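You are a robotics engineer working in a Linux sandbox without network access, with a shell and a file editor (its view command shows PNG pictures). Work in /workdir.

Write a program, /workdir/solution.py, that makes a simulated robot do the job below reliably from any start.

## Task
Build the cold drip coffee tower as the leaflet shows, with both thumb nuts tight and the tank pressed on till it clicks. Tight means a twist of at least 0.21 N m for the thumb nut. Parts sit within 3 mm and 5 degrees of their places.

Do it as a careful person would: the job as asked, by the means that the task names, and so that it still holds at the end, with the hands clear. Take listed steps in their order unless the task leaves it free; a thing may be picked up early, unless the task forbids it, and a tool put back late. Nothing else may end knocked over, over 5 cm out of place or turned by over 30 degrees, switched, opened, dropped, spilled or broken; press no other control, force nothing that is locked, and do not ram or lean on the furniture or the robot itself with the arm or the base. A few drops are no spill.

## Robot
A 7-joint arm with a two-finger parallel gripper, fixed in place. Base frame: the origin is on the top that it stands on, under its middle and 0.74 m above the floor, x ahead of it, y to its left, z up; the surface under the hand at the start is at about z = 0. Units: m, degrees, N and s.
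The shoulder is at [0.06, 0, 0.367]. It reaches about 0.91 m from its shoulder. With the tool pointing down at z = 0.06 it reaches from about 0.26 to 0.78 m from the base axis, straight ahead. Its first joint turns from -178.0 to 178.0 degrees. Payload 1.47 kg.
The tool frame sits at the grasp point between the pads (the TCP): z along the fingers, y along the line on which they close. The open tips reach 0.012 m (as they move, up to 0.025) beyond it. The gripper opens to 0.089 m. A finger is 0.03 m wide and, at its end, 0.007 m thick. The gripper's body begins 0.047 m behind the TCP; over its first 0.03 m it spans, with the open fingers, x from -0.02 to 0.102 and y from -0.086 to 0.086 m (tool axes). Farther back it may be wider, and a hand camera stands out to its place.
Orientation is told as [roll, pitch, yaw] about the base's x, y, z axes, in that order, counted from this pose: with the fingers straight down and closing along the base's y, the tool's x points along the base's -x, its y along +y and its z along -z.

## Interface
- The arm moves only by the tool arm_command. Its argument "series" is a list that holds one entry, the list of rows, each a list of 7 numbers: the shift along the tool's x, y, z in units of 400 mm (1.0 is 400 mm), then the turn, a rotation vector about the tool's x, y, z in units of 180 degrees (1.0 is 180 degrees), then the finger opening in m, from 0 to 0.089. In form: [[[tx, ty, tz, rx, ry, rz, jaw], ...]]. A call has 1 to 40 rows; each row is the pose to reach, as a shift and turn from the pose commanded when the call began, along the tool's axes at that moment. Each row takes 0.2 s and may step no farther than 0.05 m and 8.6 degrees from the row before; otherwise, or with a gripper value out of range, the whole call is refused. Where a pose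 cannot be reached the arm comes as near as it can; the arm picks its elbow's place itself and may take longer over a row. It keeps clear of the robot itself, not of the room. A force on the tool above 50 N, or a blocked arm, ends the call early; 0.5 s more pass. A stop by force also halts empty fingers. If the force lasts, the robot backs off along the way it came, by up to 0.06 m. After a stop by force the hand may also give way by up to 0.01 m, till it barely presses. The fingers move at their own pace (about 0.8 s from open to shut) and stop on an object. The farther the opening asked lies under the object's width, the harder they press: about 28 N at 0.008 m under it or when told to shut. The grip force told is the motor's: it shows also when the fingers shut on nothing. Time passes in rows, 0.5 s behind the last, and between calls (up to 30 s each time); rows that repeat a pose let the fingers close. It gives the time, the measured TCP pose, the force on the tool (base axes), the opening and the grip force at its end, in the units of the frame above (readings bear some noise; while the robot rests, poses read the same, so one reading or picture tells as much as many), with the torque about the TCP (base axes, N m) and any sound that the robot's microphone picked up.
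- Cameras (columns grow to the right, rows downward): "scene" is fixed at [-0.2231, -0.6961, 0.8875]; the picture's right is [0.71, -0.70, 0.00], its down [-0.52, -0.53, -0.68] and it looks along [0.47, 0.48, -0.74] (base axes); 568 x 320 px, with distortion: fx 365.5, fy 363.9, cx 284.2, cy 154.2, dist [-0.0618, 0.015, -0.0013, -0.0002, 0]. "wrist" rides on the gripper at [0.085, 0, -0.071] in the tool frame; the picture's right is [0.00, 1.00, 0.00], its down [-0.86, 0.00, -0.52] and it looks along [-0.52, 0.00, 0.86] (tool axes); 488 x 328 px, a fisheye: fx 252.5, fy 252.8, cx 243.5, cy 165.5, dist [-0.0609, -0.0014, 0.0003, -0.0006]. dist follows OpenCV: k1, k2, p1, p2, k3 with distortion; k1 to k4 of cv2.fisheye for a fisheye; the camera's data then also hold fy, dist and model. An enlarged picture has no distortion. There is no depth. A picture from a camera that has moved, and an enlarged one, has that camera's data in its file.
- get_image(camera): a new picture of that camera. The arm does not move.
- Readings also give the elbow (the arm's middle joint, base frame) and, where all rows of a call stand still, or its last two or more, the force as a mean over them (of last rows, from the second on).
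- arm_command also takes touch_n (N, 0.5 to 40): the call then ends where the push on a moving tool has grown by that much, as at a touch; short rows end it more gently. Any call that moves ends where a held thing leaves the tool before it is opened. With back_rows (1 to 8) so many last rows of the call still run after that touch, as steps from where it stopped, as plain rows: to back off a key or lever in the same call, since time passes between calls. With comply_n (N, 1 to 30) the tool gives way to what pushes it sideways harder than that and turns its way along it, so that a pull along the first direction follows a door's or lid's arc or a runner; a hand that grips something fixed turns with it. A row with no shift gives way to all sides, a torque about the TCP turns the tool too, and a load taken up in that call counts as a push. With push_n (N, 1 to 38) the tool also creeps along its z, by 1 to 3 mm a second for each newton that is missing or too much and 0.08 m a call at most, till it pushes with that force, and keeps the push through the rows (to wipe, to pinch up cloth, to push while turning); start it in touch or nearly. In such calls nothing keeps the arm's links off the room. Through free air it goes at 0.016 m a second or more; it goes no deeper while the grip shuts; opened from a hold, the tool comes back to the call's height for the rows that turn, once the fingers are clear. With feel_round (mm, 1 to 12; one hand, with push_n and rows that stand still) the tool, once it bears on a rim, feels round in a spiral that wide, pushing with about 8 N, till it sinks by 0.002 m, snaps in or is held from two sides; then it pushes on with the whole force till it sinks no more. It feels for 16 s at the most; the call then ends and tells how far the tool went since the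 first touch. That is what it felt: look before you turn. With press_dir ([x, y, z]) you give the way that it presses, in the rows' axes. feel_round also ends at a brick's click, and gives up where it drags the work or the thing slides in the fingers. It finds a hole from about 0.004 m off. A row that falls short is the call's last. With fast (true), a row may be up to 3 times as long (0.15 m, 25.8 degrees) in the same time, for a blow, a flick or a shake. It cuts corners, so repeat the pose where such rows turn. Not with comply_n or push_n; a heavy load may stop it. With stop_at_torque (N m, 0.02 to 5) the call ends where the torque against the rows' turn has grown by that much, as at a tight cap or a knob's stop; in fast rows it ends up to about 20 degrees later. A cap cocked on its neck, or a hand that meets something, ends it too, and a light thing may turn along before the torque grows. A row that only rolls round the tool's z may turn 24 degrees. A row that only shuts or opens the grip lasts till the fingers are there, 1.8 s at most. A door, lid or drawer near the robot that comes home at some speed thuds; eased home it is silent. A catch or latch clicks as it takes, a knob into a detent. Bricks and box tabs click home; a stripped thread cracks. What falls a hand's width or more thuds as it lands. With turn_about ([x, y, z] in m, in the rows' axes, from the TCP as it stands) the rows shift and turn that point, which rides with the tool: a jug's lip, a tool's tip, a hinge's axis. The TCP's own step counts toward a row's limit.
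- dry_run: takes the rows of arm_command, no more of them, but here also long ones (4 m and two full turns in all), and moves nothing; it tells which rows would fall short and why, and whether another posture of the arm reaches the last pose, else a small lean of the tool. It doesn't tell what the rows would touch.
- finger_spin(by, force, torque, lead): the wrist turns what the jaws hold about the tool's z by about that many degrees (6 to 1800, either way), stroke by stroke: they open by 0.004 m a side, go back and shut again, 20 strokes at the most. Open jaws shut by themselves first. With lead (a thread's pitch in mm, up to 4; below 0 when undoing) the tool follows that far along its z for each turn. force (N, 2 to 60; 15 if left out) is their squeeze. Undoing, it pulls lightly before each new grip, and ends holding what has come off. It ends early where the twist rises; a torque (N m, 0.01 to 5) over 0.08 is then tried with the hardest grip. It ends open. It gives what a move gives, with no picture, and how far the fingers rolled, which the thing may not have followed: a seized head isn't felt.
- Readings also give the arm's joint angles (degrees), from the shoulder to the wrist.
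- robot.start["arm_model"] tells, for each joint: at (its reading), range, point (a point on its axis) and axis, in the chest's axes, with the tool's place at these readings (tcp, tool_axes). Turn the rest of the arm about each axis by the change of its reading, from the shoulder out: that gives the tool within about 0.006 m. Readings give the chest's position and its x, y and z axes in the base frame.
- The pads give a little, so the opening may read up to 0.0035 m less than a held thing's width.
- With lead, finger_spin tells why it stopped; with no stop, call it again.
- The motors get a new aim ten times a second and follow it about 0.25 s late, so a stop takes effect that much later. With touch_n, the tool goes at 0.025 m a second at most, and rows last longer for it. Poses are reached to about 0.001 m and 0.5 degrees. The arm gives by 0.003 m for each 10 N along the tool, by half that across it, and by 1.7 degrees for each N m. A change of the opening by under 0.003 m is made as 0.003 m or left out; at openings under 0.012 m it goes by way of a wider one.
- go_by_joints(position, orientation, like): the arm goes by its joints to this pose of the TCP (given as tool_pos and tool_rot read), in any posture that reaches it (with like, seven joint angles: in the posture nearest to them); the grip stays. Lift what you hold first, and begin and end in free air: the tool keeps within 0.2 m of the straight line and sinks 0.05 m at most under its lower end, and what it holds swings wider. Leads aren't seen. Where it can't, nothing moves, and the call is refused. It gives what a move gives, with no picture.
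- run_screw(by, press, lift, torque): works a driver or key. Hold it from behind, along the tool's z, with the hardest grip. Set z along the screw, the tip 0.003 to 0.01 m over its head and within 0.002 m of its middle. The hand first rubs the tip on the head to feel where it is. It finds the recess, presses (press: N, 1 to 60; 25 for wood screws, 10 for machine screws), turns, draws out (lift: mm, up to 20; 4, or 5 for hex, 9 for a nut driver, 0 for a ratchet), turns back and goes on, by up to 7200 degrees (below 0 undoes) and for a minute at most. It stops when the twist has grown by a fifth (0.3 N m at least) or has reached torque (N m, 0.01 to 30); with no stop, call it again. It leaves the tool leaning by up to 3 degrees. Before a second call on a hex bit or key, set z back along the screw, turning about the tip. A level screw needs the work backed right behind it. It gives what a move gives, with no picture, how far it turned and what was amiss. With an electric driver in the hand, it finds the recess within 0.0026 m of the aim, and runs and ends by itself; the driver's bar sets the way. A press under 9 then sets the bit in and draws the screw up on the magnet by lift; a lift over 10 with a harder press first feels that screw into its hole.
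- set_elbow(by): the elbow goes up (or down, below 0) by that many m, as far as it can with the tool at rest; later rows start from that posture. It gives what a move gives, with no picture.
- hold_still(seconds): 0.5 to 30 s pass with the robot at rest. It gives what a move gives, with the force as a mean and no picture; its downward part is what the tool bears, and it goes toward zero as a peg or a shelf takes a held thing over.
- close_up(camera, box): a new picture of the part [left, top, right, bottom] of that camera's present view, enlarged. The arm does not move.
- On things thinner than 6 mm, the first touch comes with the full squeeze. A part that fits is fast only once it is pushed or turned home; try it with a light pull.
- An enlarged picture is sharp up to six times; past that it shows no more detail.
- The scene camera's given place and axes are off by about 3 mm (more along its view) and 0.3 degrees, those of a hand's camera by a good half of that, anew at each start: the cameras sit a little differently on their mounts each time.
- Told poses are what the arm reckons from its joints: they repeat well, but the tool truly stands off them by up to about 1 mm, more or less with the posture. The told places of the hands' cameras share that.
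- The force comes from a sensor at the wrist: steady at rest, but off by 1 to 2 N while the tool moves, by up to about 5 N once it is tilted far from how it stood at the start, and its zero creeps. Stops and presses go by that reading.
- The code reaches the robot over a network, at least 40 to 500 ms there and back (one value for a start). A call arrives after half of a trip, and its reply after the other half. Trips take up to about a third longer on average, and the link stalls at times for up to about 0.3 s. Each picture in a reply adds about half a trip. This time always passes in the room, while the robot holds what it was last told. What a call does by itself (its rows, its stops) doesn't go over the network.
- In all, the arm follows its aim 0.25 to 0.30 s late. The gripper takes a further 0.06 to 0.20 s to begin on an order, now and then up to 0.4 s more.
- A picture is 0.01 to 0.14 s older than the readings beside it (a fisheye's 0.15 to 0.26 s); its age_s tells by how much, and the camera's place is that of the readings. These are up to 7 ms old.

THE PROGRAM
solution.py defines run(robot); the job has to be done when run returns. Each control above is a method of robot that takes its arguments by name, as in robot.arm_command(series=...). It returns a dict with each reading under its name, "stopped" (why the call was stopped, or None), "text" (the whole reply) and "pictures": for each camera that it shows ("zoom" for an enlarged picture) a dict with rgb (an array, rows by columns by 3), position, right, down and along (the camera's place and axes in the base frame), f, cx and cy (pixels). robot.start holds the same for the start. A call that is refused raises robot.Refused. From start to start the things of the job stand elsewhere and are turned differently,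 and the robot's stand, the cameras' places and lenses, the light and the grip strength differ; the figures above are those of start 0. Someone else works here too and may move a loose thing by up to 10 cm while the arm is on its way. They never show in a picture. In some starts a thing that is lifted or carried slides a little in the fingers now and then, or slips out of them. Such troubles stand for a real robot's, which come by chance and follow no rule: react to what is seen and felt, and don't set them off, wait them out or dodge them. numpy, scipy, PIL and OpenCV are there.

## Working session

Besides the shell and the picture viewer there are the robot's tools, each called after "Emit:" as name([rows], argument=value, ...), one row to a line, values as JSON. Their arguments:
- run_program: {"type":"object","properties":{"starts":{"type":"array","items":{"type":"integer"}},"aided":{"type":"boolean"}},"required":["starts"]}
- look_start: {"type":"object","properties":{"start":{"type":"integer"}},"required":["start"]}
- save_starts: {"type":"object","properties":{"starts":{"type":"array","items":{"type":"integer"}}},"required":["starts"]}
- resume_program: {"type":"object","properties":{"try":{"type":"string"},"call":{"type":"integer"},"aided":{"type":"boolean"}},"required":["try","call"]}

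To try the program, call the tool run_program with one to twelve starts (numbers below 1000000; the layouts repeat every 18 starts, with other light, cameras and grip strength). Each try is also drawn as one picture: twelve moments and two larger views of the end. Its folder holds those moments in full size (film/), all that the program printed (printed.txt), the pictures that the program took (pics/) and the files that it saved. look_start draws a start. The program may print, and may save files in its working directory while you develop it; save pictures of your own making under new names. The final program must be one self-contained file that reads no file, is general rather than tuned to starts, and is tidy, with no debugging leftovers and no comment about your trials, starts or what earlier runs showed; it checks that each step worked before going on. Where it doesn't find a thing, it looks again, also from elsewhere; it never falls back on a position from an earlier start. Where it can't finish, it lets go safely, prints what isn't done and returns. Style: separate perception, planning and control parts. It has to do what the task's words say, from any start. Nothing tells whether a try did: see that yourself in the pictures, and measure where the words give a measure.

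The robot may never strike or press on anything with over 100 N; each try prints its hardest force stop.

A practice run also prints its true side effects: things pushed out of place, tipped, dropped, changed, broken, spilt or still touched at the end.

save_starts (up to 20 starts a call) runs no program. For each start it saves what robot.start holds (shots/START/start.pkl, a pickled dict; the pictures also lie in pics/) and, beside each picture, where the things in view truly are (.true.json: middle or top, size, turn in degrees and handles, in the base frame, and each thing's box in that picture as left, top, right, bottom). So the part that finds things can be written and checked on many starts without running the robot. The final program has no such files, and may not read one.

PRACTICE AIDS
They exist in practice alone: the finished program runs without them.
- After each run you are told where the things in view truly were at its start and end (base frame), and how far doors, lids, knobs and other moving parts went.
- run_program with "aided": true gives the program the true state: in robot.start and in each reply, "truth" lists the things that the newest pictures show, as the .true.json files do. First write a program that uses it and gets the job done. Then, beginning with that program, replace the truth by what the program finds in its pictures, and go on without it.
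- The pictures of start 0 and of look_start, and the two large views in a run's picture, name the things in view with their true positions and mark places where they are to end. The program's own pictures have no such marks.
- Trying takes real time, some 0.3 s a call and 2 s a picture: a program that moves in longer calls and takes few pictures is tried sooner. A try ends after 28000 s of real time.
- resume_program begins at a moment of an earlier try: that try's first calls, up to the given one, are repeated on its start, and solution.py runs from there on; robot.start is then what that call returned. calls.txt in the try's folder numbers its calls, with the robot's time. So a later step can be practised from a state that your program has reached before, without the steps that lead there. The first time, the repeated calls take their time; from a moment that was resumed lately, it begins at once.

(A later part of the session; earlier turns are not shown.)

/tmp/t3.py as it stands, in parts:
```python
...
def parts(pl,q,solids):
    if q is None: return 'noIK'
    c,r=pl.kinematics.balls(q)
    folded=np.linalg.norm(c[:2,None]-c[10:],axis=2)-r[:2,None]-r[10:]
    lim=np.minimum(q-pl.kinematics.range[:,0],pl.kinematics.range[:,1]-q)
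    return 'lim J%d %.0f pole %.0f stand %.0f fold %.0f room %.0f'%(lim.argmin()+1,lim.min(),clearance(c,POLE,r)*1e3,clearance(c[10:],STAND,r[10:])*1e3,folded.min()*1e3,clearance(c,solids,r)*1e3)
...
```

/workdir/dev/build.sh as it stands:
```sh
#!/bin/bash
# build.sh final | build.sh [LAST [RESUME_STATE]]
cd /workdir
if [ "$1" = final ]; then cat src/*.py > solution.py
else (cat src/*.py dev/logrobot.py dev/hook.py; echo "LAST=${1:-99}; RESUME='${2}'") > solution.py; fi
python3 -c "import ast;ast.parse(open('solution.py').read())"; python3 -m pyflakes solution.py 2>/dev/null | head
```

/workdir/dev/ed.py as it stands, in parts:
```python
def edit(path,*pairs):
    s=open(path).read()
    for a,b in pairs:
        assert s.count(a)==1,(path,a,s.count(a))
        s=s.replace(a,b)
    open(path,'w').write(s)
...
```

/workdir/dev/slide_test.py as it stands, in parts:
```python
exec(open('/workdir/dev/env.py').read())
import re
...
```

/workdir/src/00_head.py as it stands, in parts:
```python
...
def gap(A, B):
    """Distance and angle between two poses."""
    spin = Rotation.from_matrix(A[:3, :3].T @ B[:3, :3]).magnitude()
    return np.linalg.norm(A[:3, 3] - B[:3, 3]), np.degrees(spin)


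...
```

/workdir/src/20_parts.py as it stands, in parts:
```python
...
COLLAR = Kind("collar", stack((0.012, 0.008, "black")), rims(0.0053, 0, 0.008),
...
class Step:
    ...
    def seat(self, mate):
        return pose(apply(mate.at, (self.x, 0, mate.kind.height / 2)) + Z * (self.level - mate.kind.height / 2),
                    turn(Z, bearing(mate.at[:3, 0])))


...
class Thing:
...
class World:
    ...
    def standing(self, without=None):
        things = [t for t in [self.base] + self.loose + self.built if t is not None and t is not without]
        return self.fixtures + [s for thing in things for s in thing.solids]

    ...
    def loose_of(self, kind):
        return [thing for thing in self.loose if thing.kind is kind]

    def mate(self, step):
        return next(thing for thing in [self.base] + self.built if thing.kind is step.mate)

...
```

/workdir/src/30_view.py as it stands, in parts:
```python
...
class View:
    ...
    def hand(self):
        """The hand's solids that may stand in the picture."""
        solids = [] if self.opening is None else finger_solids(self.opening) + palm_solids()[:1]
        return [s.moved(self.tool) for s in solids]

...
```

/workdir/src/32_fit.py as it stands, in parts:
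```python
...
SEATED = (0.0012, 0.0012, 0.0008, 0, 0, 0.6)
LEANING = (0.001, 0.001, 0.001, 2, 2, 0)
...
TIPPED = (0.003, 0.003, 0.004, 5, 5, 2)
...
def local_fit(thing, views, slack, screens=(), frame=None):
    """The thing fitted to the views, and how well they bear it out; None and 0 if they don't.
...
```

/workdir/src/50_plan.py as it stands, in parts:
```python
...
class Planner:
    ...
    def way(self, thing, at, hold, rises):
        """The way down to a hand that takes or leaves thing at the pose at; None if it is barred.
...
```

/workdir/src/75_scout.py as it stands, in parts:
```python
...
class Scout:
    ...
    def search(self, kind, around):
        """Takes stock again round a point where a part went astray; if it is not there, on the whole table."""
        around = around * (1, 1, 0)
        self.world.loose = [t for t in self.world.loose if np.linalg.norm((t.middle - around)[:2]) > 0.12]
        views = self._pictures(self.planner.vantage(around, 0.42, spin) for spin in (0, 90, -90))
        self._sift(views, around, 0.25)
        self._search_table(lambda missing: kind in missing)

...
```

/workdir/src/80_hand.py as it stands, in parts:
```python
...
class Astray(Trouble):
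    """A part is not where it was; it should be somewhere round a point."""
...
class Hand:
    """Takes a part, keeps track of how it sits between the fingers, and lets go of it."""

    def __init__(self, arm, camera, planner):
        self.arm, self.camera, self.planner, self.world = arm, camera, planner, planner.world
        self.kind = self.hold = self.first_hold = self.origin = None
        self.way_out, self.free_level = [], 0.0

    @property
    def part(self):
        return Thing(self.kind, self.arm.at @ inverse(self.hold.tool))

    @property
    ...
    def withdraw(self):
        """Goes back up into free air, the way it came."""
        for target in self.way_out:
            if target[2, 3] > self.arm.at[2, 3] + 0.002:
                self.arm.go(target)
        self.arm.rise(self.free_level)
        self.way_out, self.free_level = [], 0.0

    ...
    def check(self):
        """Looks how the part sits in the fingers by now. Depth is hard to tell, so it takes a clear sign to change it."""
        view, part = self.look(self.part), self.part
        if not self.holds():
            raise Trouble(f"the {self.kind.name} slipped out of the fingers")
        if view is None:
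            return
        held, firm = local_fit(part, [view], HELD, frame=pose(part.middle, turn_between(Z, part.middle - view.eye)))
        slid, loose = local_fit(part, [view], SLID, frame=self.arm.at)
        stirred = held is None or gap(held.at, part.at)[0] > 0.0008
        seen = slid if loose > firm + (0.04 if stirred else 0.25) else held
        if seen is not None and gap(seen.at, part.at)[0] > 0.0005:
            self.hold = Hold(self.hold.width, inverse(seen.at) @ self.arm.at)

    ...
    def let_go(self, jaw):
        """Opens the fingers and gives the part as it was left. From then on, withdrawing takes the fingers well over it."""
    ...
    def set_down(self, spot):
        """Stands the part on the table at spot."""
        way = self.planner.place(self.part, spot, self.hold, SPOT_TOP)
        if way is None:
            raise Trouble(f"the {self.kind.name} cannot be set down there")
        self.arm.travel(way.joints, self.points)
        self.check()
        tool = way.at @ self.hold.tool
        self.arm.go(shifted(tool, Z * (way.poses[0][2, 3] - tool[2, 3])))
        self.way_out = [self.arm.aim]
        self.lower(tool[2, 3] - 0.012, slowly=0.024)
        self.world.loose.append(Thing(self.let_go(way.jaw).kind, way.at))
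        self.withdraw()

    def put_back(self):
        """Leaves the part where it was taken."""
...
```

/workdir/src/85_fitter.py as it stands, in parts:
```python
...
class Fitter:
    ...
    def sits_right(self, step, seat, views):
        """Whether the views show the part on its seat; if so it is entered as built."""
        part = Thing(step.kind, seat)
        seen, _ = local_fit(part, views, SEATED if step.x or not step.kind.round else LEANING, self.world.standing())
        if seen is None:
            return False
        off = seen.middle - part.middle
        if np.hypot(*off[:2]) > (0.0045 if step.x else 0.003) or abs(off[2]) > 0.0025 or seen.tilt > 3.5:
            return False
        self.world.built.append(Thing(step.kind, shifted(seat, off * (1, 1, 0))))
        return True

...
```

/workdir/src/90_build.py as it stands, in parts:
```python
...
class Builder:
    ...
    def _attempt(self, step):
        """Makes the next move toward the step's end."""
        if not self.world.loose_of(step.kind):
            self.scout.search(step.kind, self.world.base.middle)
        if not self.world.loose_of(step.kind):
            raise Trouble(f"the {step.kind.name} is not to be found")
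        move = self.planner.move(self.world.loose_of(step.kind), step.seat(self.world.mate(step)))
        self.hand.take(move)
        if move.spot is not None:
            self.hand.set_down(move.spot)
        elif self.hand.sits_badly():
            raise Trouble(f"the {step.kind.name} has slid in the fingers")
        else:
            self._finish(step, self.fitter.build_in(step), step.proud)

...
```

```bash
cd /workdir && cat src/20_parts.py
```

```text
# ======================================================================================
# Models: the parts. Each part's frame sits in the middle of its foot, with z up as built in.
# ======================================================================================

PLATE_TOP, ROD_X, ROD_TOP = 0.022, 0.07, 0.243


@dataclass(frozen=True, eq=False)
class Hold:
    """A way to hold a part: the part's width between the pads, and the tool's pose in the part's frame.

    Pads that meet the part askew turn it flat against them as they shut; then the tool's pose becomes squared."""
    width: float
    tool: np.ndarray
    squared: np.ndarray = None

    @property
    def shut(self):
        return self if self.squared is None else Hold(self.width, self.squared)


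def tip_hold(width, level, pitch=0.0):
    """The pads reach down to level; pitched, they hold near their low corner."""
    aside = 0.007 * np.clip(pitch / 20, -1, 1)
    rise = (0.0155 - abs(aside)) * abs(np.sin(np.radians(pitch)))
    axes = tool_axes(0, pitch)
    return Hold(width, pose(Z * (level + rise) - axes @ (-aside, 0, finger_reach(width)), axes))


def mid_hold(width, level, pitch):
    """The middle of the pads lies on the part's axis at level."""
    return Hold(width, pose(Z * level, tool_axes(0, pitch)))


def rim_hold(width, radius, yaw=0.0, roll=0.0):
    """The pads hold a shelf's ring down to its underside, radius away from its middle."""
    pinch, reach = heading(yaw + 90) * radius + Z * 0.005, finger_reach(width) - 0.004 - 0.00015 * abs(roll)
    return Hold(width, *(pose(pinch - axes[:, 2] * reach, axes) for axes in (tool_axes(yaw, 0, roll), tool_axes(yaw))))


@dataclass(eq=False)
class Kind:
    """Fitting holds serve to build the part in. At its waists (a width and a level each) it can be taken however it lies.

    Marks are rims that show in pictures but take up no room of their own."""
    name: str
    solids: list
    marks: list = ()
    fitting: list = ()
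    waists: list = ()
    round: bool = True
    reversible: bool = False
    rolls: bool = False

    @cached_property
    def height(self):
        return max(s.top for s in (*self.solids, *self.marks))

    @cached_property
    def radius(self):
        return max(np.hypot(*s.skin(0.05)[:, :2].T).max() for s in self.solids)

    @property
    def edge_step(self):
        return np.clip(max(max(s.half[:-1]) for s in self.solids) / 12, 0.0012, 0.008)

    @property
    def clear(self):
        return any(s.material == "glass" for s in self.solids)

    @cached_property
    def profile(self):
        """The corners of a round part's section, about its middle."""
        return np.array([(side * s.half[0], s.at[2, 3] + end * s.half[1] - self.height / 2)
                         for s in self.solids for side in (-1, 1) for end in (-1, 1)])

    @cached_property
    def stances(self):
        """The tilts at which it can rest on a level top; upright first."""
        tilts = [0]
        if self.round:
            hull = ConvexHull(self.profile)
            for (a, b), (out, up, offset) in zip(self.profile[hull.simplices], hull.equations):
                steady = a @ (b - a) < 0 < b @ (b - a) and np.linalg.norm(b - a) > 0.6 * -offset
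                if steady and out > -0.01 and up > -0.99 and not (self.reversible and up > 0.99):
                    tilts.append(round(np.degrees(np.arctan2(abs(out), -up))))
        return tilts

    def stages(self, tilt):
        """The tilts at which it may be let go on its way from that tilt to standing upright, the best first."""
        tilt = min(tilt, 180 - tilt) if self.reversible else tilt
        falls_upright = self.height < 1.1 * self.radius and tilt > 60
        return [0] + [35] * int(falls_upright) + sorted(stance for stance in self.stances[1:] if stance < tilt + 10)

    def resting(self, tilt):
        """Its pose at that tilt on a level top, with its middle over the origin."""
        if not tilt:
            return np.eye(4)
        axes = turn(Y, tilt)
        return pose(-Z * (self.profile @ axes[2, ::2]).min() - axes[:, 2] * self.height / 2, axes)


def stack(*steps):
    """Cylinders on top of each other, each given by its radius, the level of its top and its material."""
    levels = [0.0] + [step[1] for step in steps]
    return [cylinder(radius, levels[k:k + 2], material=material) for k, (radius, _, material) in enumerate(steps)]


def rims(radius, *levels, x=0.0):
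    return [cylinder(radius, (level, level), x, material="rim") for level in levels]


def upright(width, level):
    return [tip_hold(width, level, pitch) for pitch in (0, -12, 12, -22, 22)]


def shelf(name, bore, fitting):
    thick = (0, 0.01)
    solids = [box((-ROD_X, ROD_X), (-0.014, 0.014), thick, "walnut"), cylinder(0.029, thick, material="walnut")]
    return Kind(name, solids + [cylinder(0.014, thick, x, material="walnut") for x in (-ROD_X, ROD_X)],
                rims(bore, *thick) + rims(0.0046, *thick, x=-ROD_X) + rims(0.0046, *thick, x=ROD_X), fitting,
                round=False, reversible=True)


def sleeve(name, length, fitting):
    return Kind(name, stack((0.0104, length, "walnut")), rims(0.005, 0, length), fitting,
                [(0.021, length - 0.024), (0.021, length - 0.01)], reversible=True, rolls=True)


LEAFLET_FOOT = Kind("leaflet", [box((-0.21, 0.21), (-0.0965, 0.0965), (0, 0.002), "anything")], round=False)
LEAFLET = Kind("leaflet", [Solid(pose((0, -0.0215, 0.133), turn(X, -30)), (0.21, 0.001, 0.15))], round=False)
LEAFLET_PROP = [box((-0.21, 0.21), (-0.0965 + 0.577 * top, 0.097), (0, top)) for top in (0.01, 0.05, 0.11, 0.17)]
PEG_BOARD = Kind("peg board", [box((-0.125, 0.125), (-0.055, 0.055), (0, 0.01), "beech")], round=False)
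PEGS = [cylinder(0.004, (0.01, 0.026), x, 0.032) for x in (-0.105, -0.035, 0.035, 0.105)]
RACK = Kind("shelf rest", [box((-0.09, 0.09), (-0.07, 0.07), (0, 0.008), "wood")]
            + [box((x - 0.004, x + 0.004), (-0.06, 0.06), (0.008, 0.02)) for x in (-0.056, 0.056)], round=False)
BASE = Kind("base", [box((-0.1, 0.1), (-0.056, 0.056), (0.002, PLATE_TOP - 0.0015), "walnut")]
            + [cylinder(0.004, (PLATE_TOP, ROD_TOP - 0.0013), x) for x in (-ROD_X, ROD_X)],
            rims(0.0339, 0.0275) + rims(0.03, 0.0275) + rims(0.003, ROD_TOP, x=-ROD_X) + rims(0.003, ROD_TOP, x=ROD_X),
            round=False)
ROD = Kind("rod", [cylinder(0.004, (0.17, 0.2215)), cylinder(0.004, (0.2215, ROD_TOP - 0.0013), material="white")],
           rims(0.003, ROD_TOP))
RODS = Kind("rods", *([s.moved(pose(X * x)) for x in (-ROD_X, ROD_X) for s in group] for group in (ROD.solids, ROD.marks)),
            round=False)
LONG_SLEEVE = sleeve("long sleeve", 0.105, [mid_hold(0.021, 0.085, -45), mid_hold(0.021, 0.085, -55)])
SHORT_SLEEVE = sleeve("short sleeve", 0.075, [tip_hold(0.021, 0.052), mid_hold(0.021, 0.06, -45)])
WIDE_SHELF = shelf("wide-hole shelf", 0.0205, [rim_hold(0.0155, side * 0.0213, roll=roll)
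                                               for roll in (0, 8, -8, 15, -15, 22, -22, 30, -30) for side in (1, -1)])
SMALL_SHELF = shelf("small-hole shelf", 0.0105, [rim_hold(0.058, 0, yaw) for yaw in (0, 15, -15)])
CARAFE = Kind("carafe", [cylinder(0.0262, (0, 0.0026), material="glass", sharp=()),
                         cylinder(0.0279, (0.0026, 0.045), material="glass", sharp=(-1,)),
                         cylinder(0.0232, (0.045, 0.0741), material="glass", sharp=(1,))],
              rims(0.0216, 0.0749) + rims(0.0256, 0.0036),
              upright(0.056, 0.03) + [mid_hold(0.056, 0.042, pitch) for pitch in (45, -45)], [(0.056, 0.04), (0.056, 0.02)])
CUP = Kind("grounds cup", stack((0.0193, 0.028, "amber"), (0.0254, 0.0395, "brass"), (0.0194, 0.066, "amber")),
           rims(0.0166, 0.066), upright(0.039, 0.041), [(0.051, 0.034)])
FILTER = Kind("stem filter", stack((0.0154, 0.003, "white"), (0.0024, 0.065, None), (0.0069, 0.075, "black")),
              rims(0.0057, 0.076), upright(0.014, 0.0645), [(0.014, 0.07)])
COLLAR = Kind("collar", stack((0.012, 0.008, "black")), rims(0.0053, 0, 0.008),
              upright(0.024, 0.0015), [(0.024, 0.004)], reversible=True)
NUT = Kind("thumb nut", stack((0.0088, 0.005, "brass"), (0.0147, 0.015, "brass")), rims(0.005, 0, 0.015),
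           [tip_hold(0.03, 0.004)], [(0.03, 0.01)])
VALVE = Kind("drip valve", stack((0.0096, 0.02, "brass"), (0.0177, 0.031, "brass"), (0.0057, 0.039, "brass")),
             rims(0.0046, 0.04), upright(0.036, 0.0215), [(0.036, 0.0255)])
TANK = Kind("tank", stack((0.02, 0.012, "black"), (0.028, 0.08, "glass")), rims(0.0065, 0, 0.012) + rims(0.0252, 0.08),
            upright(0.056, 0.04)[:3], [(0.056, 0.05), (0.056, 0.025)], rolls=True)
LID = Kind("lid", stack((0.0247, 0.005, None), (0.029, 0.0097, "walnut"), (0.0089, 0.0265, "walnut")),
           rims(0.028, 0.011) + rims(0.007, 0.029), upright(0.018, 0.013), [(0.058, 0.0075)])
SOMETHING = Kind("something", stack((0.014, 0.01, "anything")))


@dataclass(eq=False)
class Step:
    """A step of the leaflet: a part goes onto its mate, at x along and level over the mate's foot.

    It meets the mate depth above its seat. A part that has to be fastened first comes to rest proud of its seat."""
    kind: Kind
    mate: Kind
    level: float
    depth: float
    x: float = 0.0
    proud: float = 0.0

    def seat(self, mate):
        return pose(apply(mate.at, (self.x, 0, mate.kind.height / 2)) + Z * (self.level - mate.kind.height / 2),
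                    turn(Z, bearing(mate.at[:3, 0])))


def on_rods(kind, level, proud=0.0):
    return [Step(kind, BASE, level, ROD_TOP - level, x, proud) for x in (-ROD_X, ROD_X)]


STEPS = [*on_rods(LONG_SLEEVE, PLATE_TOP),
         Step(CARAFE, BASE, PLATE_TOP, 0.006),
         Step(WIDE_SHELF, BASE, 0.127, ROD_TOP - 0.127),
         Step(CUP, WIDE_SHELF, -0.018, 0.028),
         Step(FILTER, CUP, 0.004, 0.062),
         *on_rods(SHORT_SLEEVE, 0.137),
         Step(SMALL_SHELF, BASE, 0.212, ROD_TOP - 0.212),
         *on_rods(COLLAR, 0.222),
         *on_rods(NUT, 0.230, proud=0.007),
         Step(VALVE, SMALL_SHELF, -0.01, 0.02),
         Step(TANK, VALVE, 0.031, 0.009, proud=0.002),
         Step(LID, TANK, 0.075, 0.005)]
PARTS = [step.kind for step in STEPS]


@dataclass(eq=False)
class Thing:
    kind: Kind
    at: np.ndarray

    @property
    def solids(self):
        return [s.moved(self.at) for s in self.kind.solids]

    @property
    def middle(self):
        return apply(self.at, Z * self.kind.height / 2)

    @property
    def tilt(self):
        return angle_between(self.at[:3, 2], Z)

    @property
    def propped(self):
        return min(abs(self.tilt - tilt) for tilt in (0, 90, 180)) > 5

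    def skin(self, step):
        return np.vstack([s.skin(step) for s in self.solids])

    def levelled(self):
        """A round part that lies or leans, turned about its own axis till its y axis is level."""
        axis = self.at[:3, 2]
        if abs(axis[2]) > 0.95 or not self.kind.round:
            return self
        level = unit(np.cross(Z, axis))
        return Thing(self.kind, pose(self.at[:3, 3], np.column_stack([np.cross(level, axis), level, axis])))

    def fetching_holds(self, leans):
        """Holds that keep the pads over the ground that it rests on: across a waist, or end to end."""
        kind, at, floor = self.kind, self.levelled().at, self.skin(0.004)[:, 2].min()
        yaws = (-90, 90) if abs(at[2, 2]) <= 0.95 else (-90,)
        grips = [(*waist, yaw) for waist in kind.waists for yaw in yaws]
        if abs(self.tilt - 90) < 8 and kind.height < OPEN - 0.008:
            grips += [(kind.height, kind.height / 2, yaw) for yaw in (0, 180)]
        holds = []
        for lean, (width, level, yaw) in itertools.product(leans, grips):
            point = apply(at, Z * level)
            over = pose(point * (1, 1, 0), turn(Z, bearing(at[:3, 1]) + yaw))
            holds.append(Hold(width, inverse(at) @ over @ tip_hold(width, max(floor + 0.0015, point[2] - 0.018), lean).tool))
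        return holds


@dataclass
class World:
    """What is known of the room. Boards are low and may carry parts; fixtures are all else that stands there.

    Up to the level unknown, anything may stand anywhere on the table."""
    table: Solid
    unknown: float = 0.27
    fixtures: list = field(default_factory=list)
    boards: list = field(default_factory=list)
    base: Thing = None
    loose: list = field(default_factory=list)
    built: list = field(default_factory=list)

    def standing(self, without=None):
        things = [t for t in [self.base] + self.loose + self.built if t is not None and t is not without]
        return self.fixtures + [s for thing in things for s in thing.solids]

    def solids(self, without=None):
        depth, width, _ = self.table.half
        walls = [box((depth, depth + 1), (-2, 2), (0, 3)), box((-2, 2), (width, width + 1), (0, 3)),
                 box((-2, 2), (-width - 1, -width), (0, 3))]
        return [wall.moved(self.table.at) for wall in walls] + self.standing(without)

    def shunned(self):
        """What the arm keeps away from on its longer ways."""
        return self.solids() + [self.table.grown(0, self.unknown)]

    def board_solids(self):
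        solids = [s for board in self.boards for s in board.solids]
        return solids + [peg.moved(board.at) for board in self.boards if board.kind is PEG_BOARD for peg in PEGS]

    def ground(self, points):
        """The level at which a part rests over each point."""
        level = np.zeros(points.shape[:-1])
        for board in self.boards:
            over = (np.abs(apply(inverse(board.at), points)[..., :2]) < board.kind.solids[0].half[:2]).all(-1)
            level = np.where(over, board.kind.height, level)
        return level

    def grounded(self, thing):
        """The thing set exactly on the ground, if it is near it."""
        over = thing.skin(0.004)[:, 2].min() - self.ground(thing.middle)
        return Thing(thing.kind, shifted(thing.at, -Z * over * (abs(over) < 0.0025)))

    def in_tower(self, thing):
        """Whether thing sits on one of the rods, or in the middle between them."""
        place = apply(inverse(self.base.at), thing.middle)
        return min(np.hypot(place[0] - x, place[1]) for x in (-ROD_X, 0, ROD_X)) < 0.015

    def loose_of(self, kind):
        return [thing for thing in self.loose if thing.kind is kind]

    def mate(self, step):
        return next(thing for thing in [self.base] + self.built if thing.kind is step.mate)

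    def missing(self):
        """The kinds of the parts whose whereabouts are not known."""
        kinds = list(PARTS)
        for thing in self.built + self.loose:
            if thing.kind in kinds:
                kinds.remove(thing.kind)
        return kinds

    def admit(self, things):
        """Enters things as loose, as far as parts of their kinds are missing."""
        for thing in things:
            if thing.kind in self.missing():
                self.loose.append(thing)

    def move_tower(self, at):
        """Slides the base over the table to a new pose, with all that is built on it."""
        change = shifted(at, Z * (self.base.at - at)[2, 3]) @ inverse(self.base.at)
        for thing in [self.base] + self.built:
            thing.at = change @ thing.at
```

```bash
cd /workdir && cat src/35_detect.py; grep -h -n "slipped\|RECOVER\|left the tool\|leaves" runs/017_*/log.txt runs/016_*/log.txt | cut -c1-220 | head -50
```

```text
# ======================================================================================
# Perception: finding things by their colours
# ======================================================================================

def table_tint(views):
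    """The table top's log red/green and green/blue ratios; other colours are told against them."""
    ratios = np.concatenate([-np.diff(view.levels, axis=2)[view.rgb[..., 2] > 70][::7] for view in views])
    return np.median(ratios[(ratios[:, 0] < -0.07) & (ratios[:, 1] < -0.07)], axis=0)


def materials(view, tint):
    """For each material, how much each pixel looks like it (0 to 1)."""
    levels = cv2.GaussianBlur(view.levels, (0, 0), np.clip(view.focal[0] / 800, 0.6, 1.5))
    red, yellow = np.moveaxis(-np.diff(levels, axis=2) - tint, 2, 0)
    off, green = np.hypot(red, yellow), yellow - red
    bare = levels[..., 1][(off < 0.05) & (view.rgb[..., 2] > 40)]
    light = levels[..., 1] - (max(4.7, np.percentile(bare, 60)) if bare.size > 2000 else 4.8)
    grey, lit = ramp(red, 0.38, 0.26) * ramp(yellow, 0.42, 0.3), ramp(light, -0.7, -0.4)
    brass = ramp(green, 0.28, 0.42) * ramp(yellow, 0.3, 0.5) * ramp(light, -1.9, -1.4)
    sheen = cv2.GaussianBlur(np.clip(green - 0.4 * red, -0.08, 0.08), (0, 0), np.clip(view.focal[0] / 300, 0.8, 4))
    return {"anything": np.maximum(ramp(off, 0.07, 0.13), ramp(light, -1.3, -1.7)),
            "glass": ramp(sheen, 0.01, 0.036) * ramp(red, 0.2, 0.13) * lit,
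            "white": ramp(red, 0.06, 0.11) * ramp(yellow, 0.03, 0.08) * grey * lit,
            "black": grey * ramp(light, -0.4, -0.7) * np.maximum(ramp(red, 0.01, 0.06), ramp(light, -0.9, -1.3)),
            "wood": ramp(red, 0.22, 0.35),
            "walnut": ramp(red, 0.2, 0.36) * ramp(light, -0.2, -0.5) * np.maximum(ramp(green, 0.06, -0.04), ramp(light, -1.5, -1.9)),
            "beech": ramp(red, 0.22, 0.33) * ramp(green, -0.02, 0.08) * ramp(light, -1.5, -1.1) * (1 - brass),
            "brass": brass,
            "amber": ramp(red, 0.08, 0.16) * ramp(yellow, 0.08, 0.16) * ramp(light, -1.7, -1.3)}


LAYERS, CELL = (0.003, 0.013, 0.025, 0.04, 0.055, 0.07, 0.1), 0.003


@lru_cache(maxsize=None)
def templates(kind, tilt):
    """For each turn of a part at that tilt: its pose, and kernels that weigh a material inside against outside."""
    found = []
    period = 360 if kind.round and not kind.reversible else 180
    for yaw in [0] if kind.round and tilt % 180 == 0 else range(0, period, 20 if kind.round else 10):
        thing = Thing(kind, pose(axes=turn(Z, yaw)) @ kind.resting(tilt))
        solids = [s.grown(0, 0.003) for s in thing.solids if s.material]
        half = CELL * (4.5 + np.abs(thing.skin(0.05)[:, :2]).max() // CELL)
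        grid = ground_grid((-half, -half), (half, half), CELL) + (CELL / 2, CELL / 2, 0)
        kernels = {}
        for level, material in itertools.product(LAYERS, sorted({s.material for s in solids})):
            inside = np.min([s.distance(grid + Z * level) for s in solids if s.material == material], axis=0) < 0
            outside = np.abs(ndimage.distance_transform_edt(~inside) - 2.4) < 1.05
            if inside.sum() > 4:
                kernels[material, level] = np.float32(inside / inside.sum() - 0.7 * outside / outside.sum())
        found.append((thing.at, kernels))
    return found


class Finder:
    """Finds things within radius of a point on the table, from pictures of the wrist camera."""

    def __init__(self, world, views, around, radius, ruled_out=()):
        self.views = [copy(view) for view in views]
        corners = world.table.skin(2.0)
        self.grid = ground_grid(np.maximum(around - radius - 0.1, corners.min(0)),
                                np.minimum(around + radius + 0.1, corners.max(0)), CELL).astype(float)
        self.region = np.linalg.norm((self.grid - around)[..., :2], axis=2) < radius
        self.region &= world.table.grown(-0.01, 1).distance(self.grid) < 0
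        for spot in ruled_out:
            self.region &= np.linalg.norm((self.grid - spot)[..., :2], axis=2) > 0.02
        self.grid[..., 2] = world.ground(self.grid)
        self.layers, self.screens = {}, []
        for view in self.views:
            view.free = view.open_pixels()
        self._hide(STAND + world.standing())

    def _hide(self, solids):
        self.screens += solids
        for view in self.views:
            view.paint(view.free, [s.grown(0.001, 0.001) for s in solids], 0)

    def _layer(self, material, level):
        """How much the views, taken together, show that material at that level over the ground."""
        if level not in self.layers:
            points, total = self.grid + Z * level, 0
            for view in self.views:
                weights = 1 / ((points - view.eye) ** 2).sum(-1).astype(np.float32) ** 2
                pixels = view.project(points).astype(np.float32)
                images = [image * view.free for image in view.materials.values()] + [view.free]
                total += np.array([cv2.remap(image, pixels, None, cv2.INTER_LINEAR) for image in images]) * weights
            self.layers[level] = dict(zip(self.views[0].materials, total[:-1] / (total[-1] + 0.5)))
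        return self.layers[level][material]

    def _unclaimed(self, thing):
        return min(s.distance(thing.middle) for s in self.screens) > 0.006

    def _seeds(self, kind, tilt, count):
        """The most likely poses of a part of that kind at that tilt, roughly."""
        turns = templates(kind, tilt)
        scores = np.array([np.mean([cv2.filter2D(self._layer(*key), -1, kernel, borderType=cv2.BORDER_CONSTANT)
                                    for key, kernel in kernels.items()], axis=0) for _, kernels in turns])
        best = scores.max(0) * self.region
        cells = np.argwhere((best == ndimage.maximum_filter(best, 9)) & (best > 0.08))
        seeds = (Thing(kind, shifted(turns[scores[:, i, j].argmax()][0], self.grid[i, j]))
                 for i, j in sorted(cells, key=lambda cell: -best[tuple(cell)]))
        return list(itertools.islice(filter(self._unclaimed, seeds), count))

    def views_of(self, thing, count=4):
        """The nearest views that show thing."""
        points = thing.skin(0.03)
        shown = [view for view in self.views if view.inside(points).mean() > 0.3]
        return sorted(shown, key=lambda view: np.linalg.norm(view.eye - thing.middle))[:count]

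    def _candidates(self, kind, tilts, count):
        """Seeds moved to where their colours end at their outlines, each with how well they do."""
        slack = (0.005, 0.005, 0.0003, 0, 0, 8)
        found = [fit(seed, self.views_of(seed), slack, (0.012, 0.005), colour_response, self.screens)
                 for tilt in tilts for seed in self._seeds(kind, tilt, count)]
        return [(thing, score) for thing, score in found if score > 0.2]

    def _gain(self, thing):
        """The area in square cm that the thing would explain, less the area that speaks against it."""
        solids, gains = [s for s in thing.solids if s.material], []
        for view in self.views_of(thing):
            cover = np.zeros(view.rgb.shape[:2], np.float32)
            view.paint(cover, solids, 1)
            like = np.max([view.materials[s.material] for s in solids], axis=0)
            pixel = 100 * np.linalg.norm(view.eye - thing.middle) / view.focal[0]
            gains.append(((like - 0.4) * cover * view.free).sum() * pixel ** 2)
        return np.mean(gains) if gains else 0.0

    def _choose(self, kinds, pool, worth):
        """Takes the worthiest things from the pool, one for each of the kinds at most."""
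        kinds, chosen = list(kinds), []
        while True:
            pool = [entry for entry in pool if entry[0].kind in kinds and self._unclaimed(entry[0])]
            worths = [worth(*entry) for entry in pool]
            if max(worths, default=0) <= 0:
                return chosen
            chosen.append(pool.pop(int(np.argmax(worths)))[0])
            kinds.remove(chosen[-1].kind)
            self._hide(chosen[-1].solids)

    def guess(self, kinds, toppled=False):
        """Where things of these kinds seem to be, by their colours.

        Unless they may have toppled, only parts that roll are looked for on their sides."""
        pool = []
        for kind in dict.fromkeys(kinds if self.views else []):
            tilts = kind.stances if toppled else [0, 90] if kind.rolls else [0]
            pool += self._candidates(kind, tilts, 3 + 2 * kinds.count(kind))
        return self._choose(kinds, pool, lambda thing, score: self._gain(thing) * score ** 2
                            * (1.3 if thing.tilt < 5 else 1) - 0.03)

    def _propped(self, thing):
        """Poses that look much like that of thing, but lean on something."""
        sight = thing.middle - self.views[0].eye
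        for tilt, yaw in itertools.product((18, 45), range(0, 360, 45)):
            seed = Thing(thing.kind, pose(axes=turn(Z, yaw)) @ thing.kind.resting(tilt))
            middle = thing.middle + sight * (seed.middle[2] - thing.middle[2]) / sight[2]
            yield Thing(thing.kind, shifted(seed.at, middle - seed.middle))

    def identify(self, kinds):
        """The things of these kinds whose edges the views, being enlarged pictures, bear out."""
        def refined(thing, slack):
            thing = fit(thing, self.views, slack, (0.004, 0.0015), screens=self.screens)[0]
            return thing, evidence(thing, self.views, self.screens)[0]

        def worth(thing, _):
            share, length = evidence(thing, self.views, self.screens)
            if min(share, share + 0.5 * colour_share(thing, self.views, self.screens) - 0.35) < convincing(thing.kind):
                return 0
            return (share - 0.4) * length * (1.1 if thing.tilt < 5 else 1) - 0.035

        pool = []
        for kind in dict.fromkeys(kinds):
            matches = self._candidates(kind, kind.stances, 2)
            pool += [refined(thing, (0.002, 0.002, 0.0005, 0, 0, 3)) for thing, score in matches if score > 0.28]
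            likeliest, score = max(matches, key=lambda match: match[1], default=(None, 0))
            if score > 0.6 and kind.round and kind.height < 0.03 and not any(share > 0.88 for _, share in pool):
                pool += [refined(seed, (0.003, 0.003, 0.001, 8, 8, 8)) for seed in self._propped(likeliest)]
        return self._choose(kinds, pool, worth)
386:# RECOVER Astray the grounds cup is not where it was
1096:802 [2654] go_by_joints {'position': [0.276, -0.715, 0.16], 'orientation': [-0.002, -12.0, -29.999], 'like': [-81.504, 66.094, 14.202, 45.622, -4.909, 60.65, 135.532]} 1573.9 [0.3492, -0.5327, 0.3114] [-1.8, 0.8, 48
1097:# !! travel Trouble the arm was stopped: the held thing left the tool; the commanded pose is now the measured one
1098:# RECOVER Trouble the arm was stopped: the held thing left the tool; the commanded pose is now the measured one
1105:# RECOVER Astray the lid is not where it was
1169:# RECOVER Astray the lid is not on its seat
1240:# RECOVER TowerShifted the tank is not where it was
1299:# RECOVER TowerShifted the tank is not where it was
1358:# RECOVER TowerShifted the tank is not where it was
1417:# RECOVER TowerShifted the tank is not where it was
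1476:# RECOVER TowerShifted the tank is not where it was
1535:# RECOVER TowerShifted the tank is not where it was
560:# RECOVER Trouble the hand cannot get at the short sleeve
563:# RECOVER Trouble the hand cannot get at the short sleeve
565:# RECOVER Trouble the hand cannot get at the short sleeve
567:# RECOVER Trouble the hand cannot get at the short sleeve
569:# RECOVER Trouble the hand cannot get at the short sleeve
571:# RECOVER Trouble the hand cannot get at the short sleeve
573:# RECOVER Trouble the hand cannot get at the short sleeve
575:# RECOVER Trouble the hand cannot get at the short sleeve
577:# RECOVER Trouble the hand cannot get at the short sleeve
171:# RECOVER Astray the long sleeve is not on its seat
818:# RECOVER Astray the thumb nut is not on its seat
871:# !! check Trouble the thumb nut slipped out of the fingers
872:# RECOVER Trouble the thumb nut slipped out of the fingers
987:# RECOVER Trouble the thumb nut does not get tight
1169:871 [2667] arm_command {'series': '3 rows->[29.9, 2.1, -80.0, 0.0, 0.0, 0.0, 6.0]'} 1569.3 [0.1993, -0.2888, 0.1589] [0.0, 0.0, 120.0] [-0.8, 0.3, 0.0] [0.0, -0.13, 0.0] 0.0053 0.0 [-62.7, -8.8, -1.6, 159.0, -0.5, 2
1170:# RECOVER Trouble the arm was stopped: stopped in row 3: the held thing left the tool; the commanded pose is now the measured one
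240:# RECOVER Trouble the hand cannot bring the carafe to its place
243:# RECOVER Trouble the hand cannot bring the carafe to its place
245:# RECOVER Trouble the hand cannot bring the carafe to its place
247:# RECOVER Trouble the hand cannot bring the carafe to its place
249:# RECOVER Trouble the hand cannot bring the carafe to its place
251:# RECOVER Trouble the hand cannot bring the carafe to its place
253:# RECOVER Trouble the hand cannot bring the carafe to its place
255:# RECOVER Trouble the hand cannot bring the carafe to its place
257:# RECOVER Trouble the hand cannot bring the carafe to its place
806:# RECOVER Astray the thumb nut is not on its seat
1105:# RECOVER Astray the hand met something on its way to the lid
1172:# RECOVER Astray the lid is not on its seat
1426:# RECOVER Trouble the lid is not to be found
1543:# RECOVER Trouble the lid is not to be found
1660:# RECOVER Trouble the lid is not to be found
1777:# RECOVER Trouble the lid is not to be found
1894:# RECOVER Trouble the lid is not to be found
2011:# RECOVER Trouble the lid is not to be found
2130:# RECOVER Trouble the lid is not to be found
672:# RECOVER Astray the fingers did not close on the collar
724:# RECOVER Trouble the hand cannot get at the collar
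727:# RECOVER Trouble the hand cannot get at the collar
```

```bash
cd /workdir && cat dev/ed.py && cat > /tmp/e1.py <<'EOF'
import sys; sys.path.insert(0,'/workdir/dev')
from ed import edit
edit('/workdir/src/85_fitter.py',
('''        seen, _ = local_fit(part, views, SEATED if step.x or not step.kind.round else LEANING, self.world.standing())
        if seen is None:
''','''        slacks = (SEATED,) if step.x or not step.kind.round else (LEANING, TIPPED)
        seen, _ = max((local_fit(part, views, slack, self.world.standing()) for slack in slacks), key=lambda found: found[1])
        if seen is None:
'''))
edit('/workdir/src/80_hand.py',
('''        stirred = held is None or gap(held.at, part.at)[0] > 0.0008
        seen = slid if loose > firm + (0.04 if stirred else 0.25) else held
''','''        seen = slid if loose > firm + self.DOUBT.get(self.kind, 0.055) else held
'''),
('''lets go of it."""

    def __init__''','''lets go of it."""
    DOUBT = {LONG_SLEEVE: 0.18, COLLAR: 0.12}

    def __init__'''),
('''        self.world.loose.append(Thing(self.let_go(way.jaw).kind, way.at))
        self.withdraw()

    def put_back''','''        part = Thing(self.let_go(way.jaw).kind, way.at)
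        self.world.loose.append(part)
        self.withdraw()
        if part.tilt > 1 or spot[2, 3] > 0.001:
            raise Astray(f"the {part.kind.name} has fallen into place", part.middle)

    def put_back'''))
edit('/workdir/src/90_build.py',
('''        move = self.planner.move(self.world.loose_of(step.kind), step.seat(self.world.mate(step)))
''','''        parts = self.world.loose_of(step.kind)
        try:
            move = self.planner.move(parts, step.seat(self.world.mate(step)))
        except Trouble as trouble:
            raise Astray(trouble, parts[0].middle) from None
'''))
EOF
python3 /tmp/e1.py; grep -n "class Trouble" -A4 src/00_head.py; sed -n 1,30p src/00_head.py
```

```text
def edit(path,*pairs):
    s=open(path).read()
    for a,b in pairs:
        assert s.count(a)==1,(path,a,s.count(a))
        s=s.replace(a,b)
    open(path,'w').write(s)
def cut(path,a,b,new):
    s=open(path).read(); i=s.index(a); j=len(s) if b is None else s.index(b,i)
    open(path,'w').write(s[:i]+new+s[j:])
21:class Trouble(Exception):
22-    """A step did not work out; the message says how."""
23-
24-
25-# ======================================================================================
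"""Builds the cold drip coffee tower with a 7-joint arm and a wrist camera.

The file has five parts: geometry, the parts' models, perception, planning and control.
The job itself, in the leaflet's order, stands at the end. Units are m, N and degrees.
"""
from contextlib import suppress
from copy import copy
from dataclasses import dataclass, field, replace
from functools import cached_property, lru_cache
import heapq
import itertools

import cv2
import numpy as np
from scipy import ndimage
from scipy.optimize import least_squares
from scipy.spatial import ConvexHull
from scipy.spatial.transform import Rotation


class Trouble(Exception):
    """A step did not work out; the message says how."""


# ======================================================================================
# Geometry: poses are 4 x 4 matrices
# ======================================================================================

X, Y, Z = np.eye(3)
TOOL_DOWN = np.diag([-1.0, 1.0, -1.0])
```

```bash
cd /workdir && cat > /tmp/e1.py <<'EOF'
import sys; sys.path.insert(0,'/workdir/dev')
from ed import edit
edit('/workdir/src/80_hand.py',
('''        part = Thing(self.let_go(way.jaw).kind, way.at)
        self.world.loose.append(part)
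        self.withdraw()
        if part.tilt > 1 or spot[2, 3] > 0.001:
            raise Astray(f"the {part.kind.name} has fallen into place", part.middle)
''','''        self.world.loose.append(Thing(self.let_go(way.jaw).kind, way.at))
        self.withdraw()
'''))
edit('/workdir/src/90_build.py',
('''            self.hand.set_down(move.spot)
''','''            self.hand.set_down(move.spot)
            if spot_is_loose := move.spot[2, 3] > 0.001:
                self.scout.search(move.thing.kind, move.spot[:3, 3])
'''.replace("spot_is_loose := ","")))
EOF
python3 /tmp/e1.py; dev/build.sh 99 /workdir/runs/017_start72/state12.pkl; grep "=== STEP" runs/017_start72/log.txt | tail -6
```

```text
# === STEP 10 collar call 478
# === STEP 11 thumb nut call 516
# === STEP 12 thumb nut call 587
# === STEP 13 drip valve call 683
# === STEP 14 tank call 720
# === STEP 15 lid call 786
```

Emit:
resume_program(try="017_start72", call=587, aided=true)

```text
start 72: the program ran to its end; ended at 4132 s after 1498 calls; force stops 0; side effects: none; picture: runs/020_start72/film.png
truly, at the start (base frame, m): drip tower base middle [0.288, -0.136, 0.122], turned 6.0 degrees; long sleeve middle [0.433, 0.217, 0.063], turned -90.0 degrees; short sleeve middle [0.226, 0.234, 0.038], turned 131.0 degrees; rod collar middle [0.31, 0.28, 0.004], turned 12.0 degrees; long sleeve middle [0.433, 0.147, 0.063], turned -90.0 degrees; short sleeve middle [0.326, 0.072, 0.038], turned -84.0 degrees; rod collar middle [0.39, 0.209, 0.014], turned 26.0 degrees; wide hole shelf middle [0.174, 0.05, 0.025], turned -96.0 degrees; small hole shelf middle [0.261, 0.041, 0.025], turned -96.0 degrees; small carafe middle [0.261, -0.36, 0.037], turned 158.0 degrees; grounds cup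 middle [0.306, -0.65, 0.033], turned -175.0 degrees; stem filter middle [0.263, -0.515, 0.038], turned 104.0 degrees; drip valve middle [0.155, -0.29, 0.02], turned -180.0 degrees; tank lid middle [0.106, -0.38, 0.015], turned 102.0 degrees; thumb nut middle [0.523, 0.137, 0.008], turned -123.0 degrees; thumb nut middle [0.344, -0.026, 0.009], turned -122.0 degrees
truly, at the end (base frame, m): drip tower base middle [0.288, -0.134, 0.122], turned 7.0 degrees; long sleeve middle [0.358, -0.127, 0.074], turned 179.0 degrees; short sleeve middle [0.358, -0.126, 0.174], turned 31.0 degrees; rod collar middle [0.219, -0.143, 0.226], turned -43.0 degrees; long sleeve middle [0.219, -0.143, 0.074], turned -95.0 degrees; short sleeve middle [0.219, -0.143, 0.174], turned -168.0 degrees; rod collar middle [0.358, -0.127, 0.226], turned -45.0 degrees; wide hole shelf middle [0.289, -0.135, 0.132], turned -173.0 degrees; small hole shelf middle [0.289, -0.135, 0.217], turned -173.0 degrees; small carafe middle [0.29, -0.135, 0.063], turned -166.0 degrees; grounds cup middle [0.289, -0.135, 0.142], turned -128.0 degrees; drip valve middle [0.289, -0.135, 0.222], turned -129.0 degrees; tank lid middle [0.106, -0.38, 0.015], turned 102.0 degrees; thumb nut middle [0.219, -0.143, 0.237], turned 142.0 degrees; thumb nut middle [0.358, -0.126, 0.237], turned -11.0 degrees; water tank middle [0.412, -0.527, 0.04], turned -112.0 degrees
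Trying again: the thumb nut cannot be set down there.
Trying again: the tank is not where it was.
Trying again: the tank is not to be found.
Trying again: the tank is not to be found.
Trying again: the tank is not to be found.
Trying again: the tank is not to be found.
Trying again: the tank is not to be found.
Trying again: the tank is not to be found.
Trying again: the tank is not to be found.
Trying again: the tank is not to be found.
Trying again: the tank is not to be found.
Trying again: the tank is not to be found.
Stopped: the tank could not be built in. Not built in: tank, lid.
```

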